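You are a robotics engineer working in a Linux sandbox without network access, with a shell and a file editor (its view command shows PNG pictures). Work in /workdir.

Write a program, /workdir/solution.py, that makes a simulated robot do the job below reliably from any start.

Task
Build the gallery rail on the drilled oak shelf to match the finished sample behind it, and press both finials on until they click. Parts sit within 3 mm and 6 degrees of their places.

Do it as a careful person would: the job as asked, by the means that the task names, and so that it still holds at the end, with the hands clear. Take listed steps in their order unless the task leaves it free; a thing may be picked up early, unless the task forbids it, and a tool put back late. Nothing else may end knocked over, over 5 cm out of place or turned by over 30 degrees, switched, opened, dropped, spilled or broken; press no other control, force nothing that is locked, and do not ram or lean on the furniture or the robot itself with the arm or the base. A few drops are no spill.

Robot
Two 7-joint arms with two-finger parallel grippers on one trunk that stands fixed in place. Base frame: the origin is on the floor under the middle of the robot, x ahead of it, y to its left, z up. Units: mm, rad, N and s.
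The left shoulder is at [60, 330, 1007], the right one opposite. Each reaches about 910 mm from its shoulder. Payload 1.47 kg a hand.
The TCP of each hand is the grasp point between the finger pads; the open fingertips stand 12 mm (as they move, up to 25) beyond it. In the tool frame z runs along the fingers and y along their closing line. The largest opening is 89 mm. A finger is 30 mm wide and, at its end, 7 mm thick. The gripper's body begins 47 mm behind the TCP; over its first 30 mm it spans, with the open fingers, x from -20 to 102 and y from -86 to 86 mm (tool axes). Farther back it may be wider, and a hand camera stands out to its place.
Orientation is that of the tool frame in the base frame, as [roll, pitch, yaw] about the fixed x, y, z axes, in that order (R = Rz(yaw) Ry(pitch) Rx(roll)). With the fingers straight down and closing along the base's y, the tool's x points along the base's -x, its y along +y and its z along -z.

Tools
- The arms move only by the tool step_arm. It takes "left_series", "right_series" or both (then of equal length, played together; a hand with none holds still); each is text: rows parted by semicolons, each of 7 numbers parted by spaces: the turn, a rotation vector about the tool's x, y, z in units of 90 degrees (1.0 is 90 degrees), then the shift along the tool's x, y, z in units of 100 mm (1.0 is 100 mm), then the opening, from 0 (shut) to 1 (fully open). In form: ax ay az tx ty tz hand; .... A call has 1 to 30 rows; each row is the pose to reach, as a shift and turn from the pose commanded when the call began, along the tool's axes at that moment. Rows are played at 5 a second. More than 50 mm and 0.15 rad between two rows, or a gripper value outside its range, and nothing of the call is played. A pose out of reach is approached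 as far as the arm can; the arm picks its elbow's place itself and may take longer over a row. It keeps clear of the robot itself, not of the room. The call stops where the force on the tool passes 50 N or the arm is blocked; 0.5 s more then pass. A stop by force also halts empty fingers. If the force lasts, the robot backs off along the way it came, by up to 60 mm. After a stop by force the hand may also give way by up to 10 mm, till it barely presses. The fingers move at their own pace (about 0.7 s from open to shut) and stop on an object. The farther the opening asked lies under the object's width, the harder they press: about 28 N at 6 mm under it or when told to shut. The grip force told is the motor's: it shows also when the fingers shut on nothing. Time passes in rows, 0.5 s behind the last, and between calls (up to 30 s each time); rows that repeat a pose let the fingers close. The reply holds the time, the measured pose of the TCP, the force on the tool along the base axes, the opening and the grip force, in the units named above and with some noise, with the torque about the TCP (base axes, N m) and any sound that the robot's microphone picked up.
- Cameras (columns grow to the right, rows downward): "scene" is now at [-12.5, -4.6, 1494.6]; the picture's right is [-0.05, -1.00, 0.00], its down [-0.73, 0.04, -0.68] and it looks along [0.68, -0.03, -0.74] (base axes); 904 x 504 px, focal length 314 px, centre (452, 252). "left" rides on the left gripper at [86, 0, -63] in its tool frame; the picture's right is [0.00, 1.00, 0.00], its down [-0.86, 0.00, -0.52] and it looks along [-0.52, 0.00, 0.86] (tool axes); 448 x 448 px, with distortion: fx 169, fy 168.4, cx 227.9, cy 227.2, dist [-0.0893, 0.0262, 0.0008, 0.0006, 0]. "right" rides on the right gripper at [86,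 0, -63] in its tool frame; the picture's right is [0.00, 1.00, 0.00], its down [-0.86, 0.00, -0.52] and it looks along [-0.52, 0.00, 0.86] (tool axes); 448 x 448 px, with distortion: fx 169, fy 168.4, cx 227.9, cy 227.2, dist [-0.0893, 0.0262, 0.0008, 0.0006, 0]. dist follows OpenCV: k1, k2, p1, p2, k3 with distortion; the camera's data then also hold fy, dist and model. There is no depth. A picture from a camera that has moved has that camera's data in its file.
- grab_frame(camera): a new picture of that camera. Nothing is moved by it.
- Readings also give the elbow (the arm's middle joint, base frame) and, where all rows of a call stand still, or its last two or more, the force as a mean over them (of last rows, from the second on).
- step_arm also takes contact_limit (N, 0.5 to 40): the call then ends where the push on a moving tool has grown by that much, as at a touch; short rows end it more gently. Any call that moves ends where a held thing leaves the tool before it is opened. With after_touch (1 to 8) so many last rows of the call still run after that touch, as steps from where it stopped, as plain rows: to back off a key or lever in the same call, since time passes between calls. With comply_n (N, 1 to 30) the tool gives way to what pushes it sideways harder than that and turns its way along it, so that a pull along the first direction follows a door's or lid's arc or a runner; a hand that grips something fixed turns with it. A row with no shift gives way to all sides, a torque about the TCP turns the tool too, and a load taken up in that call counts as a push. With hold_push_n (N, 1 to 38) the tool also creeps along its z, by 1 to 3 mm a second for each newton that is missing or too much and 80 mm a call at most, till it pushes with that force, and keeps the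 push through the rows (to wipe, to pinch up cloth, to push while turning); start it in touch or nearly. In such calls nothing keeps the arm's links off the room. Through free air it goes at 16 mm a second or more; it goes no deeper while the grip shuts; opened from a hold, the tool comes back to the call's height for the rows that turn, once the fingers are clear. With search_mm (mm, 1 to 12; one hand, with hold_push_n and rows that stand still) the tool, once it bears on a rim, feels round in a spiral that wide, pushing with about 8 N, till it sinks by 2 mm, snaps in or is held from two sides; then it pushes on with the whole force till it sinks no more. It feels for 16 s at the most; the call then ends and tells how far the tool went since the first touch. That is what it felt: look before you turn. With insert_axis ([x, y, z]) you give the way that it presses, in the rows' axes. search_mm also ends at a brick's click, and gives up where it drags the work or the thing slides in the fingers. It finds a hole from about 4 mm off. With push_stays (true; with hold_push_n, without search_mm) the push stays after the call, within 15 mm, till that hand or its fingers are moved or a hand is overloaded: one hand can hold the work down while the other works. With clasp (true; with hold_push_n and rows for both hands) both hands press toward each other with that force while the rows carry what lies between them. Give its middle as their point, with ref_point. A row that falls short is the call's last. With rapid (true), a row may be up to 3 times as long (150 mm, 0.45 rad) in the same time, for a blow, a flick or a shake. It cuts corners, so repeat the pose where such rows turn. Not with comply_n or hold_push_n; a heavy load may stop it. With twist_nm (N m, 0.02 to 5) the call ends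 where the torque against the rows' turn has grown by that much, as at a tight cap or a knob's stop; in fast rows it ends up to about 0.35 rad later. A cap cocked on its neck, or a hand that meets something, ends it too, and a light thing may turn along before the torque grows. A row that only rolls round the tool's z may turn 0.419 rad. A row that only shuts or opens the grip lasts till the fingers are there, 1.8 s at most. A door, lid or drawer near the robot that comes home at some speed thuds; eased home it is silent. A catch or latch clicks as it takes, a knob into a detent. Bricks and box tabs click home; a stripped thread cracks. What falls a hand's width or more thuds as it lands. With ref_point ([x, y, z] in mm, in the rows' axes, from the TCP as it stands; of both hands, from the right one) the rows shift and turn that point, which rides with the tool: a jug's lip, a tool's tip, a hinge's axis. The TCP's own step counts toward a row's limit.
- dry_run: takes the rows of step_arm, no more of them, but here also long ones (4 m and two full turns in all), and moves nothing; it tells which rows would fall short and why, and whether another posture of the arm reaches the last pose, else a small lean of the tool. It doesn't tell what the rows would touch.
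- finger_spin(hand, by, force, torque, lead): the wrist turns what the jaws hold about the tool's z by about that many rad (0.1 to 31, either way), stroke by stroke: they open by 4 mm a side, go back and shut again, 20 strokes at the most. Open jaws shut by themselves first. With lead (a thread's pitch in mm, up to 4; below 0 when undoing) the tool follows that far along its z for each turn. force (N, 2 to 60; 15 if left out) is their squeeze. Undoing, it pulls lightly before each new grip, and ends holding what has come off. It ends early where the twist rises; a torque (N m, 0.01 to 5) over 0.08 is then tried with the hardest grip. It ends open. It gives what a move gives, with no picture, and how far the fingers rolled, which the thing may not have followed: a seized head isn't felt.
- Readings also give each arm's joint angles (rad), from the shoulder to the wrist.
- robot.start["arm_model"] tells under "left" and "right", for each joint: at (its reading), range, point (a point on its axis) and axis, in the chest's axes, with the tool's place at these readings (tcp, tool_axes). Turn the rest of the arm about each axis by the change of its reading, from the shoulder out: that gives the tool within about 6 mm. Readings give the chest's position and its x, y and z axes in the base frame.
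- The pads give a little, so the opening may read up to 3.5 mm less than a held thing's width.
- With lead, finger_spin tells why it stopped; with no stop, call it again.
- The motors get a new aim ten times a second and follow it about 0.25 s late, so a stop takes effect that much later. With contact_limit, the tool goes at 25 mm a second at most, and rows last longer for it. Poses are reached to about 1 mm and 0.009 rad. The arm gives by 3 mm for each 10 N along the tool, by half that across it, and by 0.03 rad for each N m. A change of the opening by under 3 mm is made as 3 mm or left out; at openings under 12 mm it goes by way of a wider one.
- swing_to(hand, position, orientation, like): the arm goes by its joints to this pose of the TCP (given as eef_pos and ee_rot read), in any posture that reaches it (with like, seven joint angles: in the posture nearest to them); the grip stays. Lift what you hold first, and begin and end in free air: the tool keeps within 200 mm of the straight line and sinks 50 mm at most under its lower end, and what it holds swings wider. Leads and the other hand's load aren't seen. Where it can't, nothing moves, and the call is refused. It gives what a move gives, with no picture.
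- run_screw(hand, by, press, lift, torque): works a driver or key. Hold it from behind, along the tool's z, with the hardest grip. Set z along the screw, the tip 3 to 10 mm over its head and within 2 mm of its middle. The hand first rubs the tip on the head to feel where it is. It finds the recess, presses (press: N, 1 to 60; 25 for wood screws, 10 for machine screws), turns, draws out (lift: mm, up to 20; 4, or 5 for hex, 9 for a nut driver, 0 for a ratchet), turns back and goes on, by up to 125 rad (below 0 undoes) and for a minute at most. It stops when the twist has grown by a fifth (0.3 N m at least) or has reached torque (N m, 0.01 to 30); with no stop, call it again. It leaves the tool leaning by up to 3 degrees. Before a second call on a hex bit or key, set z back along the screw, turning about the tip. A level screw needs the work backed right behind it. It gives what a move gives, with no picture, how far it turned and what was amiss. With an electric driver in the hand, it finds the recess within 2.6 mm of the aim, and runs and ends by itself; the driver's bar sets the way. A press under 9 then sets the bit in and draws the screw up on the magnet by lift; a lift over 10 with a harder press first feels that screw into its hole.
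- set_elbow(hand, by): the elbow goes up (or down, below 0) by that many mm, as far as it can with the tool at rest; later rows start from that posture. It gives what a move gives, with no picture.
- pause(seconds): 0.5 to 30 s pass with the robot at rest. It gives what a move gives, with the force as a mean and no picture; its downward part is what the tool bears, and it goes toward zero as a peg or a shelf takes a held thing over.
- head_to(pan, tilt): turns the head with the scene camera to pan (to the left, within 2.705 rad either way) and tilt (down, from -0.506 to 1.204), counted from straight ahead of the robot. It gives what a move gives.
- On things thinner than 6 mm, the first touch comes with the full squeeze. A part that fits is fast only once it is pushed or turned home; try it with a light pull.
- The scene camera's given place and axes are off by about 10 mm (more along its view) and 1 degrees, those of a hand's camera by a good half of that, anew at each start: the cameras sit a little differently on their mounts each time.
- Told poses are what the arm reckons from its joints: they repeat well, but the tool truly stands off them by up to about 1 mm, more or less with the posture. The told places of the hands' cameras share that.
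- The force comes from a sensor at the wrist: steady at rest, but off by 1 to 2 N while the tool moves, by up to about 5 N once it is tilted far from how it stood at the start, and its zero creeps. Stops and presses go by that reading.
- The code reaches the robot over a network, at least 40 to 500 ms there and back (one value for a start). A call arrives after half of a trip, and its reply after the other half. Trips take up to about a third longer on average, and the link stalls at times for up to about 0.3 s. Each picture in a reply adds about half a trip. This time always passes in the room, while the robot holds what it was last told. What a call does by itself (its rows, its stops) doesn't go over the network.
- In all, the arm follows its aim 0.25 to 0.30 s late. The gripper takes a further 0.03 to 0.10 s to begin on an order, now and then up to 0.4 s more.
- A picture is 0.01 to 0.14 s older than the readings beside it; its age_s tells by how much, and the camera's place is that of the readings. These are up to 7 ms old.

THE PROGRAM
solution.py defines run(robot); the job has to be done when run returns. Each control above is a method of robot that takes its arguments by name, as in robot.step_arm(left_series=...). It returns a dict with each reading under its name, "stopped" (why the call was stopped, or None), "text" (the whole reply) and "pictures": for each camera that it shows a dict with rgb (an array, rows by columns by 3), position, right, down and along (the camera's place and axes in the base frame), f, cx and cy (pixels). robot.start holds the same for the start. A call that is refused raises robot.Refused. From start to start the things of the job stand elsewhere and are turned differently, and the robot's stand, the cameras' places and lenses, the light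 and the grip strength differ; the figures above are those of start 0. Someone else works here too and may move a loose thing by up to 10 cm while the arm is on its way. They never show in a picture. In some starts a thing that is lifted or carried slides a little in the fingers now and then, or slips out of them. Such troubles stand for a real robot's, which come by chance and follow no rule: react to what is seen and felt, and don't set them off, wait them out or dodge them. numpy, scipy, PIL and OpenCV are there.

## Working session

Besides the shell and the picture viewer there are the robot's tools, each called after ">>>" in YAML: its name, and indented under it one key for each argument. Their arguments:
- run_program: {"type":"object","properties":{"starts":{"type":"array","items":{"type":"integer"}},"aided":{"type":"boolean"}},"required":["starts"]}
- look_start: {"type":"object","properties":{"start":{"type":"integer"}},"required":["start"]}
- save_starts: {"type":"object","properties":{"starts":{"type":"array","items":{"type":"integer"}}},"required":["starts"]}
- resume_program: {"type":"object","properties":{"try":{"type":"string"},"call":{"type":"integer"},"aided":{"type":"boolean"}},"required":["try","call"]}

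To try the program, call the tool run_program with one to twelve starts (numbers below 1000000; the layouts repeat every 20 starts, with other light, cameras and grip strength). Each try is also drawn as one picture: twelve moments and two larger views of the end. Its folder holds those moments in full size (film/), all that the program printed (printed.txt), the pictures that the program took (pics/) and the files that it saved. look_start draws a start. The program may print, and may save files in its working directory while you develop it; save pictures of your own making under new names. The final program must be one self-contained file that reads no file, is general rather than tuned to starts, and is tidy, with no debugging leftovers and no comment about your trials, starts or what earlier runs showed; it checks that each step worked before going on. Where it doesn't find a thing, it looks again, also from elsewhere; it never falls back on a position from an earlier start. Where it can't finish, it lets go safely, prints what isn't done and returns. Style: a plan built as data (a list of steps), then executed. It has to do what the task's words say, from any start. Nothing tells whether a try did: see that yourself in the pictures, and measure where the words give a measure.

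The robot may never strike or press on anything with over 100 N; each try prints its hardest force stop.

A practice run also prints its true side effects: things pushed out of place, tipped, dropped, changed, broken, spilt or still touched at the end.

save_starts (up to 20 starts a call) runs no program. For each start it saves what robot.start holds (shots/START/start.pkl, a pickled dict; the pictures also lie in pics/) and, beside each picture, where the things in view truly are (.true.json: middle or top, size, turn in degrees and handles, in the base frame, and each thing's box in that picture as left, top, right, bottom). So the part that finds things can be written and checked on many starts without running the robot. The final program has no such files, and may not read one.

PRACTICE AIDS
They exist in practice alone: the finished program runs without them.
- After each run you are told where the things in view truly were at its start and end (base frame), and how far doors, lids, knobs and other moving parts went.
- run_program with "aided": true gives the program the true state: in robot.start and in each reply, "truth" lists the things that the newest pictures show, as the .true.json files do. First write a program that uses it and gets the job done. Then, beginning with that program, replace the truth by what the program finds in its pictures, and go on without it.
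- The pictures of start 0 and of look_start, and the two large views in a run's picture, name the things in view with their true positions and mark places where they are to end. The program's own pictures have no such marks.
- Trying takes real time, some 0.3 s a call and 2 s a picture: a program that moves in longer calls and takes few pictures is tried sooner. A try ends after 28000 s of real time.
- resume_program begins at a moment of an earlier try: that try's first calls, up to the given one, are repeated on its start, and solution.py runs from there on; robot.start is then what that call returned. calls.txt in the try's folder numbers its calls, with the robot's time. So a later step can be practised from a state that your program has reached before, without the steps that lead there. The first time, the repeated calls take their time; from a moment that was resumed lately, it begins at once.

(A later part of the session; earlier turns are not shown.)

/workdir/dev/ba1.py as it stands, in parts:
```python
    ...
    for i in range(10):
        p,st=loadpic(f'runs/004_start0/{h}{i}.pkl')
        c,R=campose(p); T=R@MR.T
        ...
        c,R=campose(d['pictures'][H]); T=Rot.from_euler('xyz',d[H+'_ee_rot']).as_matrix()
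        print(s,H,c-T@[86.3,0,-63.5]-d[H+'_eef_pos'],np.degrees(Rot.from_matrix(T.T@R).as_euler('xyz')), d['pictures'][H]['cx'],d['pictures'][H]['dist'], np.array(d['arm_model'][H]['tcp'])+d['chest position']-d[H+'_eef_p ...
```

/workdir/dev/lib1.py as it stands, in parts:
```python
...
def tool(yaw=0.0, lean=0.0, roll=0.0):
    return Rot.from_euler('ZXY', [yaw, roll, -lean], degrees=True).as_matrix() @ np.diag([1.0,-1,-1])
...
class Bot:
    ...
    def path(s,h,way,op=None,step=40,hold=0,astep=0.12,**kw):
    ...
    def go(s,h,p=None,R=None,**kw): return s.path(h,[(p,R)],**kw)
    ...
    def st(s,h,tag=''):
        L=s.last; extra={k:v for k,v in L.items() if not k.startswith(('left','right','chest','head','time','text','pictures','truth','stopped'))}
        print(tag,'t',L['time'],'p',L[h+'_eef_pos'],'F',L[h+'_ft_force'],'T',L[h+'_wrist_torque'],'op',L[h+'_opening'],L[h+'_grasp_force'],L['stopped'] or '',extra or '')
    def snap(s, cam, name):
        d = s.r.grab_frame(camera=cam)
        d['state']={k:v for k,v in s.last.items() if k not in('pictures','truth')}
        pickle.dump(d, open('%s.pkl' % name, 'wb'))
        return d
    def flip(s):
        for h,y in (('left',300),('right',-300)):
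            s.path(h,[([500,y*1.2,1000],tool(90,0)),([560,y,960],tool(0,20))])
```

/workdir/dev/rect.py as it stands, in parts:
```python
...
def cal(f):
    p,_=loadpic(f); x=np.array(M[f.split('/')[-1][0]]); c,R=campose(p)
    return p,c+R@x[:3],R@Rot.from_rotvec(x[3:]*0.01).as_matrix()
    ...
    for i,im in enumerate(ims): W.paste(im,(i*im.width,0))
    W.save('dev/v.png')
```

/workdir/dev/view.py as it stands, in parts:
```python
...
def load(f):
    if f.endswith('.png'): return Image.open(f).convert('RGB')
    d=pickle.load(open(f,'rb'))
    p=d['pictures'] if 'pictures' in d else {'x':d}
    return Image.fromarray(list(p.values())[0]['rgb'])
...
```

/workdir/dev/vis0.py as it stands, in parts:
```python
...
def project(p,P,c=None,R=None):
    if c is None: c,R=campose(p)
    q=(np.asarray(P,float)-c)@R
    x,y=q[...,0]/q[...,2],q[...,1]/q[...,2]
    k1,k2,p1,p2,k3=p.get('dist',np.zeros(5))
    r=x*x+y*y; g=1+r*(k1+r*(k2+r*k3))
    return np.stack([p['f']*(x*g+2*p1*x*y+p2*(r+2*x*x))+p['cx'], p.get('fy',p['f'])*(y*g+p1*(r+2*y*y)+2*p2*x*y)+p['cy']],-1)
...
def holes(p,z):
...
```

```bash
cd /workdir; python3 -c "
import pickle,numpy as np
from scipy.spatial.transform import Rotation as Rot
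np.set_printoptions(precision=2,suppress=True,linewidth=170)
L=pickle.load(open('runs/008_start0/log.pkl','rb'))
C=np.array([l[0][0] for l in L]); P=np.array([l[1] for l in L]); E=np.array([l[2] for l in L]); CE=np.array([Rot.from_matrix(l[0][1]).as_euler('xyz') for l in L])
print('pos err',(P-C)[:40].mean(0),(P-C)[:40].std(0))
def per(v,lo,hi):
    T=np.linspace(lo,hi,600); s=np.abs(np.exp(2j*np.pi*v[:,None]/T).mean(0)); k=s.argmax(); return round(T[k],3),round(s[k],2),round(np.angle(np.exp(2j*np.pi*v/T[k]).mean())/2/np.pi,2)
for a in range(3): print('pos',a,per(P[:40,a]-P[0,a].round(),0.5,2))
E[:,0]%=2*np.pi; CE[:,0]%=2*np.pi
for a in range(3): print('eul',a,per(np.degrees(E[:40,a])-np.degrees(E[0,a]).round(),0.2,1))
for i in list(range(12))+list(range(40,95)): print(i,C[i],P[i],np.degrees(CE[i]),np.degrees(E[i]))
"
```

```text
pos err [-0.54 -0.46  0.03] [0.29 0.3  0.31]
pos 0 (np.float64(1.189), np.float64(0.32), np.float64(0.17))
pos 1 (np.float64(0.578), np.float64(0.26), np.float64(0.43))
pos 2 (np.float64(0.821), np.float64(0.31), np.float64(0.39))
eul 0 (np.float64(0.704), np.float64(0.31), np.float64(-0.15))
eul 1 (np.float64(0.235), np.float64(0.27), np.float64(-0.0))
eul 2 (np.float64(0.232), np.float64(0.39), np.float64(0.26))
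0 [700.82 148.62 877.25] [700.2 148.3 877.2] [178.61 -24.6  -14.47] [178.82 -24.58 -14.78]
1 [700.64 151.38 880.26] [700.4 150.6 880.5] [180.82 -24.02 -17.48] [180.78 -24.12 -17.48]
2 [702.14 147.2  881.38] [701.1 146.6 881.6] [178.96 -24.4  -15.47] [179.22 -24.52 -15.87]
3 [698.8  149.54 877.17] [698.2 149.1 877.4] [178.97 -24.86 -15.23] [179.34 -24.87 -15.41]
4 [700.69 149.3  882.98] [700.  148.8 883.4] [181.04 -24.29 -16.09] [180.89 -24.47 -16.1 ]
5 [701.13 149.33 877.81] [700.2 148.6 878.1] [180.52 -24.8  -16.65] [180.32 -24.69 -16.62]
6 [699.92 152.34 882.6 ] [699.2 151.6 883.1] [179.6  -24.93 -16.24] [179.68 -24.92 -16.33]
7 [700.57 149.03 879.35] [700.1 148.4 879.8] [181.14 -25.35 -16.2 ] [181.12 -25.32 -16.39]
8 [697.5  152.   881.72] [696.7 151.8 882.2] [179.1  -24.34 -16.64] [178.99 -24.58 -16.79]
9 [699.02 147.9  879.7 ] [698.  146.9 880.3] [180.91 -25.4  -17.42] [181.01 -25.5  -17.7 ]
10 [699.43 148.19 877.54] [698.7 148.1 877.2] [180.34 -25.39 -15.75] [180.38 -25.38 -15.81]
11 [698.2  152.65 879.19] [697.5 152.6 879.8] [178.95 -24.95 -14.58] [178.88 -24.92 -14.67]
40 [700. 150. 880.] [699.4 149.2 880.1] [180. -25. -16.] [180.21 -25.1  -16.21]
41 [700. 150. 880.] [699.6 149.5 880.1] [180.  -25.  -15.9] [180.21 -25.1  -16.21]
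42 [700. 150. 880.] [699.5 149.5 880.1] [180.  -25.  -15.8] [180.21 -25.1  -16.21]
43 [700. 150. 880.] [699.5 149.5 880.1] [180.  -25.  -15.7] [180.21 -25.1  -16.21]
44 [700. 150. 880.] [699.6 149.5 880.1] [180.  -25.  -15.6] [180.21 -25.1  -15.58]
45 [700. 150. 880.] [699.6 149.4 880.1] [180.  -25.  -15.5] [180.21 -25.1  -15.7 ]
46 [700. 150. 880.] [699.6 149.5 880.1] [180.  -25.  -15.4] [180.21 -25.1  -15.7 ]
47 [700. 150. 880.] [699.5 149.4 880.1] [180.  -25.  -15.3] [180.21 -25.1  -15.7 ]
48 [700. 150. 880.] [699.5 149.4 880.1] [180.  -25.  -15.2] [180.21 -25.1  -15.7 ]
49 [700. 150. 880.] [699.6 149.5 880.1] [180.  -25.  -15.1] [180.21 -25.21 -15.18]
50 [700. 150. 880.] [699.6 149.4 880.2] [180. -25. -15.] [180.21 -25.21 -15.18]
51 [700. 150. 880.] [699.6 149.4 880.2] [180.  -25.  -14.9] [180.21 -25.21 -15.18]
52 [700. 150. 880.] [699.6 149.4 880.2] [180.  -25.  -14.8] [180.21 -25.21 -15.18]
53 [700. 150. 880.] [699.6 149.4 880.2] [180.  -25.  -14.7] [180.21 -25.21 -15.18]
54 [700. 150. 880.] [699.6 149.4 880.2] [180.  -25.  -14.6] [180.21 -25.15 -14.61]
55 [700. 150. 880.] [699.6 149.4 880.2] [180.  -25.  -14.5] [180.21 -25.15 -14.67]
56 [700. 150. 880.] [699.6 149.3 880.2] [180.  -25.  -14.4] [180.21 -25.15 -14.67]
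57 [700. 150. 880.] [699.6 149.4 880.2] [180.  -25.  -14.3] [180.21 -25.15 -14.67]
58 [700. 150. 880.] [699.6 149.3 880.2] [180.  -25.  -14.2] [180.21 -25.15 -14.67]
59 [700. 150. 880.] [699.6 149.3 880.2] [180.  -25.  -14.1] [180.21 -25.21 -14.21]
60 [700. 150. 880.] [699.6 149.3 880.2] [180. -25. -14.] [180.21 -25.21 -14.21]
61 [700. 150. 880.] [699.6 149.3 880.2] [180.  -25.  -13.9] [180.21 -25.21 -14.21]
62 [700. 150. 880.] [699.6 149.3 880.2] [180.  -25.  -13.8] [180.21 -25.21 -14.21]
63 [700. 150. 880.] [699.6 149.3 880.2] [180.  -25.  -13.7] [180.21 -25.21 -14.21]
64 [700. 150. 880.] [699.5 149.2 880.2] [180.  -25.  -13.6] [180.21 -25.21 -13.69]
65 [700. 150. 880.] [699.6 149.1 880.5] [180. -25. -16.] [180.21 -25.21 -15.87]
66 [700. 150. 880.] [700.1 149.6 880.9] [180.   -25.15 -16.  ] [180.32 -25.21 -16.39]
67 [700. 150. 880.] [699.9 149.5 880.5] [180.  -25.3 -16. ] [180.21 -25.21 -16.39]
68 [700. 150. 880.] [700.  149.5 880.6] [180.   -25.45 -16.  ] [180.21 -25.21 -16.39]
69 [700. 150. 880.] [699.7 149.7 880.4] [180.  -25.6 -16. ] [179.79 -25.78 -16.21]
70 [700. 150. 880.] [699.9 149.6 880.6] [180.   -25.75 -16.  ] [179.79 -25.78 -16.21]
71 [700. 150. 880.] [699.9 149.6 880.5] [180.  -25.9 -16. ] [179.79 -25.78 -16.21]
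72 [700. 150. 880.] [699.9 149.6 880.5] [180.   -26.05 -16.  ] [179.79 -25.78 -16.21]
73 [700. 150. 880.] [699.7 149.7 880.4] [180.  -26.2 -16. ] [179.91 -26.3  -16.27]
74 [700. 150. 880.] [699.8 149.6 880.5] [180.   -26.35 -16.  ] [179.91 -26.3  -16.27]
75 [700. 150. 880.] [699.8 149.6 880.5] [180.  -26.5 -16. ] [179.91 -26.3  -16.27]
76 [700. 150. 880.] [699.7 149.6 880.5] [180.   -26.65 -16.  ] [180.09 -26.81 -16.33]
77 [700. 150. 880.] [699.6 149.6 880.5] [180.  -26.8 -16. ] [180.09 -26.81 -16.33]
78 [700. 150. 880.] [699.6 149.6 880.5] [180.   -26.95 -16.  ] [180.09 -26.81 -16.33]
79 [700. 150. 880.] [699.7 149.6 880.5] [180.  -27.1 -16. ] [180.09 -26.81 -16.33]
80 [700. 150. 880.] [699.8 149.6 880.7] [180. -25. -16.] [179.68 -25.32 -16.1 ]
81 [700. 150. 880.] [699.8 149.6 880.6] [180.17 -25.   -16.07] [180.21 -25.21 -16.39]
82 [700. 150. 880.] [699.7 149.5 880.6] [180.33 -25.   -16.14] [180.21 -25.21 -16.39]
83 [700. 150. 880.] [699.7 149.6 880.5] [180.5  -25.   -16.21] [180.21 -25.21 -16.39]
84 [700. 150. 880.] [699.8 149.6 880.6] [180.66 -25.   -16.28] [180.66 -25.1  -16.62]
85 [700. 150. 880.] [699.7 149.4 880.6] [180.83 -25.   -16.35] [180.66 -25.1  -16.62]
86 [700. 150. 880.] [699.7 149.5 880.6] [180.99 -25.   -16.42] [180.66 -25.1  -16.62]
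87 [700. 150. 880.] [699.7 149.6 880.5] [181.16 -25.   -16.49] [181.29 -24.92 -16.79]
88 [700. 150. 880.] [699.7 149.4 880.7] [181.32 -24.99 -16.56] [181.29 -25.04 -16.79]
89 [700. 150. 880.] [699.7 149.4 880.6] [181.49 -24.99 -16.63] [181.29 -25.04 -16.79]
90 [700. 150. 880.] [699.2 149.2 880.1] [181.65 -24.99 -16.7 ] [181.81 -24.81 -17.13]
91 [700. 150. 880.] [699.6 149.3 880.5] [181.82 -24.99 -16.77] [181.81 -24.92 -17.02]
92 [700. 150. 880.] [699.5 149.3 880.4] [181.99 -24.99 -16.84] [181.81 -24.81 -17.02]
93 [700. 150. 880.] [699.5 149.3 880.4] [182.15 -24.98 -16.91] [181.81 -24.81 -17.02]
94 [700. 150. 880.] [699.5 149.4 880.4] [182.32 -24.98 -16.98] [182.5  -25.21 -17.3 ]
```

```bash
cd /workdir
cat > dev/m1.py <<'EOF'
import sys; sys.path.insert(0,'dev')
from rect import *
np.set_printoptions(precision=2,suppress=True,linewidth=150)
def ortho(f,c0,yaw,z,w,l,s=6):
    p,c,R=cal(f); e=np.array([np.cos(np.radians(yaw)),np.sin(np.radians(yaw)),0]); n=np.array([-e[1],e[0],0])
    u,v=np.meshgrid(np.arange(-l*s,l*s)/s,np.arange(-w*s,w*s)/s)
    Q=np.array([c0[0],c0[1],z])+u[...,None]*e-v[...,None]*n
    uv=project(p,Q,c,R).astype(np.float32)
    im=cv2.remap(p['rgb'],uv[...,0],uv[...,1],cv2.INTER_CUBIC)
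    im=Image.fromarray(np.clip(im*1.5,0,255).astype(np.uint8)); D=ImageDraw.Draw(im)
    for k in range(-l,l,2):
        D.line([((k+l)*s,0),((k+l)*s,14 if k%10==0 else 6)],fill='yellow')
        if k%10==0: D.text(((k+l)*s+2,12),str(k),fill='yellow')
    for k in range(-w,w,2): D.line([(0,(k+w)*s),(14 if k%10==0 else 6,(k+w)*s)],fill='yellow')
    print(f,c); return im
R='runs/004_start0/'
for f in ['runs/003_start0/r0.pkl','runs/003_start0/r3.pkl','runs/003_start0/r5.pkl',R+'r1.pkl']:
    p,c,Rr=cal(f); p['position']=c; p['right'],p['down'],p['along']=Rr.T
    for z in (754,747):
        print(f,z,[(tuple(float(v) for v in P[:2].round(1)),round(float(r),2)) for uv,P,r,res in holes(p,z) if P[1]<-230 or P[0]<600])
ims=[ortho('runs/003_start0/r0.pkl',(754.2,-304.5),9,754,20,110),ortho('runs/003_start0/r0.pkl',(754.2,-304.5),9,747,20,110),ortho('runs/003_start0/r3.pkl',(560.2,-102.5),90,754,20,110),ortho('runs/006_start0/a0.pkl'.replace('a0','l0'),(701,335),90,758,56,120)]
W=Image.new('RGB',(max(i.width for i in ims),sum(i.height for i in ims))); y=0
for im in ims: W.paste(im,(0,y)); y+=im.height
W.save('dev/v.png')
EOF
cp runs/006_start0/a0.pkl runs/006_start0/l0.pkl; python3 dev/m1.py; python3 dev/view.py $(for s in 1 2 3 4 5 6 7 8 9 10 11 12 13 14 15 16 17 18; do echo shots/$s/pics/000_right.png; done) --crop 74,170,374,370 -s 1 -c 6 -o dev/v2.png
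```

```text
runs/003_start0/r0.pkl 754 [((654.2, -374.3), 3.38), ((688.9, -316.6), 3.44), ((715.3, -394.3), 3.71), ((754.1, -305.3), 3.65), ((772.3, -412.8), 3.63), ((813.1, -295.9), 3.51)]
runs/003_start0/r0.pkl 747 [((656.2, -375.3), 3.53), ((692.7, -314.8), 3.62), ((720.5, -396.3), 3.89), ((761.1, -302.9), 3.83), ((780.3, -415.7), 3.8), ((823.1, -293.1), 3.65)]
runs/003_start0/r3.pkl 754 [((559.1, -182.1), 3.77), ((559.6, -110.1), 3.69), ((560.2, -37.9), 3.69), ((647.2, -362.0), 3.48), ((681.6, -305.5), 3.45), ((714.7, -393.2), 3.52), ((771.1, -411.4), 3.44)]
runs/003_start0/r3.pkl 747 [((562.0, -182.8), 4.01), ((562.6, -106.2), 3.92), ((563.2, -29.3), 3.93), ((655.8, -374.1), 3.68), ((692.3, -313.9), 3.64), ((727.5, -407.2), 3.7), ((787.5, -426.7), 3.6)]
runs/003_start0/r5.pkl 754 [((653.5, -374.1), 3.41), ((688.6, -316.0), 3.4), ((715.1, -394.0), 3.68), ((753.9, -304.9), 3.56), ((771.9, -412.4), 3.32), ((813.1, -295.6), 3.62)]
runs/003_start0/r5.pkl 747 [((656.1, -374.9), 3.55), ((692.6, -314.4), 3.54), ((720.3, -395.6), 3.83), ((760.6, -302.9), 3.7), ((779.4, -414.8), 3.45), ((822.3, -293.1), 3.74)]
runs/004_start0/r1.pkl 754 [((813.6, -296.1), 3.65), ((754.1, -305.3), 3.57), ((561.3, 105.7), 3.56), ((693.8, -307.7), 3.48), ((560.6, 34.0), 3.59), ((715.1, -395.0), 3.7), ((658.4, -366.5), 3.47), ((559.2, -109.8), 3.59), ((558.5, -182.1), 3.61)]
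runs/004_start0/r1.pkl 747 [((816.8, -302.7), 3.77), ((755.2, -312.3), 3.7), ((555.5, 113.4), 3.69), ((692.7, -314.7), 3.6), ((554.8, 39.2), 3.72), ((714.8, -405.2), 3.82), ((656.1, -375.7), 3.59), ((553.3, -109.8), 3.71), ((552.6, -184.6), 3.73)]
runs/003_start0/r0.pkl [ 612.1  -354.09  894.96]
runs/003_start0/r0.pkl [ 612.1  -354.09  894.96]
runs/003_start0/r3.pkl [ 512.91 -172.19  863.77]
runs/006_start0/l0.pkl [731.93 254.71 961.42]
```

View /workdir/dev/v.png

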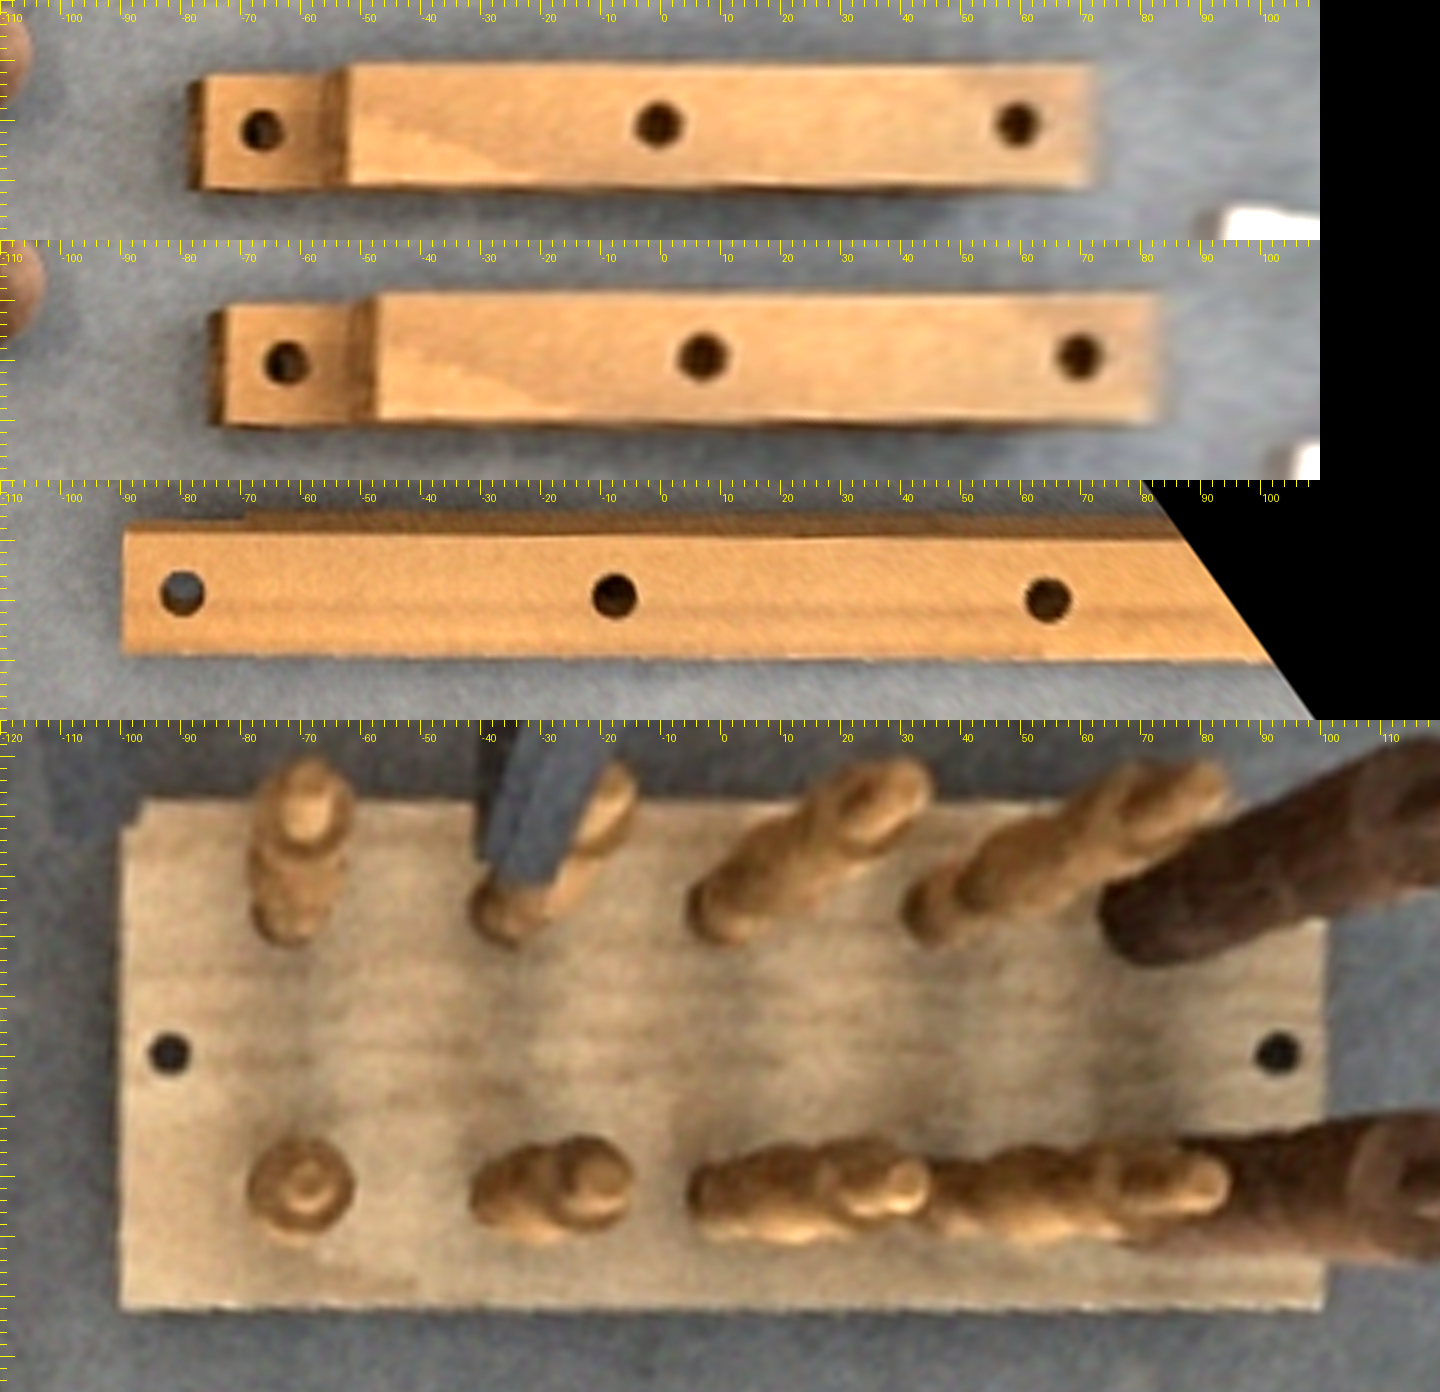

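View /workdir/dev/v2.png

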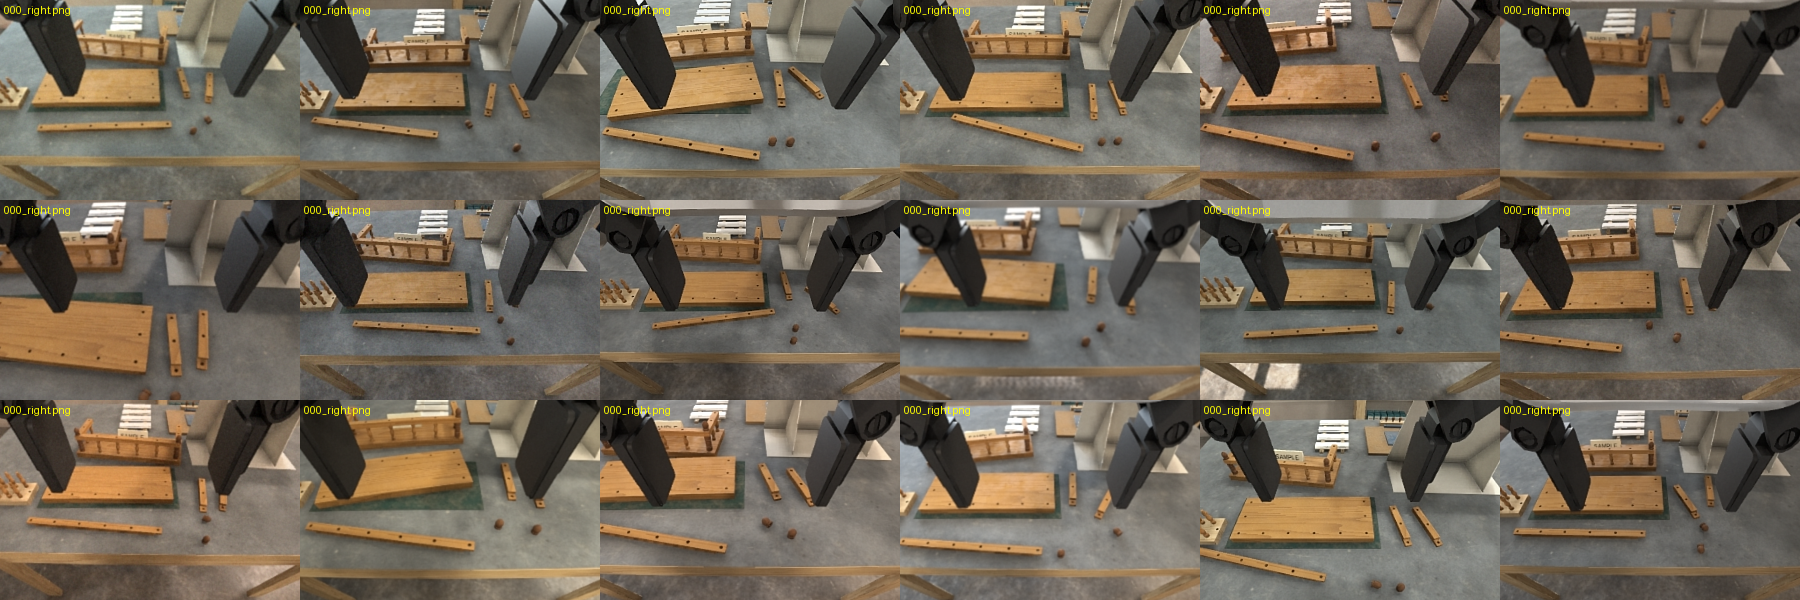

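```bash
cd /workdir
cat dev/lib1.py > solution.py; cat >> solution.py <<'EOF'

def run(robot):
    b = Bot(robot)
    b.flip()
    h='left'
    def grab(P,zg):
        P=np.array([*P,0.]); R=tool(0,0)
        b.go(h,P+[0,0,900],R,op=30)
        b.go(h,P+[0,0,zg],step=20,hold=2)
        b.go(h,op=0,hold=3); b.st(h,'grip')
        b.path(h,[(P+[0,0,zg+15],None),(P+[0,0,920],None)],step=10)
    b.go('right',[560,-235,830],tool(20,20),hold=1); b.snap('right','r0')
    b.go('right',[590,-247,790],tool(20,20),hold=1); b.snap('right','r1')
    b.go('right',[590,-247,830],tool(20,20),hold=1)
    b.go('right',[590,-247,830],tool(-90,-20),hold=1)
    b.go('right',[580,-225,785],tool(-90,-20),hold=1); b.snap('right','r2')
    b.go('right',[580,-225,850],tool(-90,-20),hold=1)
    b.go('right',[600,-247,850],tool(120,-20),hold=1) if 0 else None
    b.go('right',[560,-247,900],tool(0,20),hold=1)
    grab((676,363),830)
    b.go(h,[560,60,930],tool(0,0),hold=1)
    b.go('right',[560,-130,900],tool(90,90),hold=1); b.st('right'); b.snap('right','r3')
    b.go('right',[560,25,830],tool(90,90),hold=1); b.st('right'); b.snap('right','r4');b.snap('left','l0')
    b.go('right',[560,-130,900],tool(90,90),hold=1)
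    b.go(h,[560,60,930],tool(-90,0),hold=1); b.snap('right','r5')
    b.go(h,[560,60,930],tool(90,0),hold=1) if 0 else None
    b.go(h,[560,60,930],tool(0,0),hold=1)
    b.go('right',[560,-200,980],tool(90,110),hold=1); b.snap('right','r6')
    b.snap('scene','s0')
    print(b.last['text'])
EOF
```

```text
(no output)
```

>>> run_program:
  starts: [1]

```text
start 1: the program ran to its end; ended at 55 s after 29 calls; force stops 0; side effects: gr spindle4 is still touched; picture: runs/009_start1/film.png
truly, at the start (base frame, mm): drilled oak shelf middle [745.0, 90.0, 751.0], turned -90.0 degrees; turned spindle middle [676.0, 471.0, 781.0], turned -90.0 degrees; turned spindle middle [676.0, 435.0, 781.0], turned -90.0 degrees; turned spindle middle [676.0, 399.0, 781.0], turned -90.0 degrees; turned spindle middle [676.0, 363.0, 781.0], turned -90.0 degrees; turned spindle middle [724.0, 471.0, 781.0], turned -90.0 degrees; turned spindle middle [724.0, 435.0, 781.0], turned -90.0 degrees; turned spindle middle [724.0, 399.0, 781.0], turned -90.0 degrees; turned spindle middle [724.0, 363.0, 781.0], turned -90.0 degrees; dark corner post middle [676.0, 507.0, 788.0], turned -90.0 degrees; short top rail middle [771.0, -196.0, 747.0], turned -86.0 degrees; dark corner post middle [724.0, 507.0, 788.0], turned -90.0 degrees; short top rail middle [750.0, -282.0, 747.0], turned -103.0 degrees; long top rail middle [581.0, 51.0, 747.0], turned -88.0 degrees; dark finial middle [566.0, -199.0, 752.0], turned -85.0 degrees; dark finial middle [608.0, -247.0, 749.0], turned -154.0 degrees
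truly, at the end (base frame, mm): drilled oak shelf middle [745.0, 90.0, 751.0], turned -90.0 degrees; turned spindle middle [676.0, 471.0, 781.0], turned -90.0 degrees; turned spindle middle [676.0, 435.0, 781.0], turned -90.0 degrees; turned spindle middle [676.0, 399.0, 781.0], turned -90.0 degrees; turned spindle middle [560.0, 59.0, 881.0], turned -90.0 degrees; turned spindle middle [724.0, 471.0, 781.0], turned -90.0 degrees; turned spindle middle [724.0, 435.0, 781.0], turned -90.0 degrees; turned spindle middle [724.0, 399.0, 781.0], turned -90.0 degrees; turned spindle middle [724.0, 363.0, 781.0], turned -90.0 degrees; dark corner post middle [676.0, 507.0, 788.0], turned -90.0 degrees; short top rail middle [771.0, -196.0, 747.0], turned -86.0 degrees; dark corner post middle [724.0, 507.0, 788.0], turned -90.0 degrees; short top rail middle [750.0, -282.0, 747.0], turned -103.0 degrees; long top rail middle [581.0, 51.0, 747.0], turned -88.0 degrees; dark finial middle [566.0, -199.0, 752.0], turned -85.0 degrees; dark finial middle [608.0, -247.0, 749.0], turned -154.0 degrees
grip t 33.0 p [675.8, 362.9, 829.8] F [-0.3, -0.3, 0.2] T [0.04, -0.04, -0.02] op 6.8 28.0  
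 t 42.1 p [559.5, -130.8, 900.5] F [-0.1, 0.5, -0.4] T [0.08, -0.01, 0.0] op 88.7 0.1  
 t 44.1 p [559.3, 25.1, 830.4] F [0.2, 0.6, -0.5] T [0.1, 0.0, 0.04] op 88.7 0.1  
time: 54.6
left_eef_pos: [559.6, 59.5, 930.1]
left_ee_rot: [3.14, -0.002, -0.003]
left_ft_force: [-0.1, 0.0, 0.3]
left_wrist_torque: [-0.01, -0.02, 0.0]
left_opening: 6.8
left_grasp_force: 27.7
left_joint angles: [0.363, 0.36, 0.154, 1.686, -0.059, 1.098, 0.531]
left_elbow: [199.0, 268.8, 1263.0]
right_eef_pos: [559.3, -200.7, 980.6]
right_ee_rot: [-0.002, -1.225, -1.567]
right_ft_force: [0.5, 0.8, -0.4]
right_wrist_torque: [0.11, -0.02, 0.09]
right_opening: 88.7
right_grasp_force: 0.0
right_joint angles: [-0.087, 0.686, -0.211, 1.901, 1.625, 2.108, -2.532]
right_elbow: [284.0, -360.9, 1200.9]
right joints allow a turn about the tool's z of: [5.585, -0.524]
chest position: [-0.0, -0.1, 1006.9]
chest axes: [[1.0, -0.0001, 0.0], [0.0001, 1.0, 0.0], [0.0, 0.0, 1.0]]
head pan, tilt: [0.061, 0.813]
```

```bash
cd /workdir; R=runs/009_start1; python3 dev/view.py $R/r1.pkl $R/r2.pkl $R/r3.pkl $R/r4.pkl $R/r5.pkl $R/r6.pkl -s 1.4 -c 3 --norot
```

```text
(no output)
```

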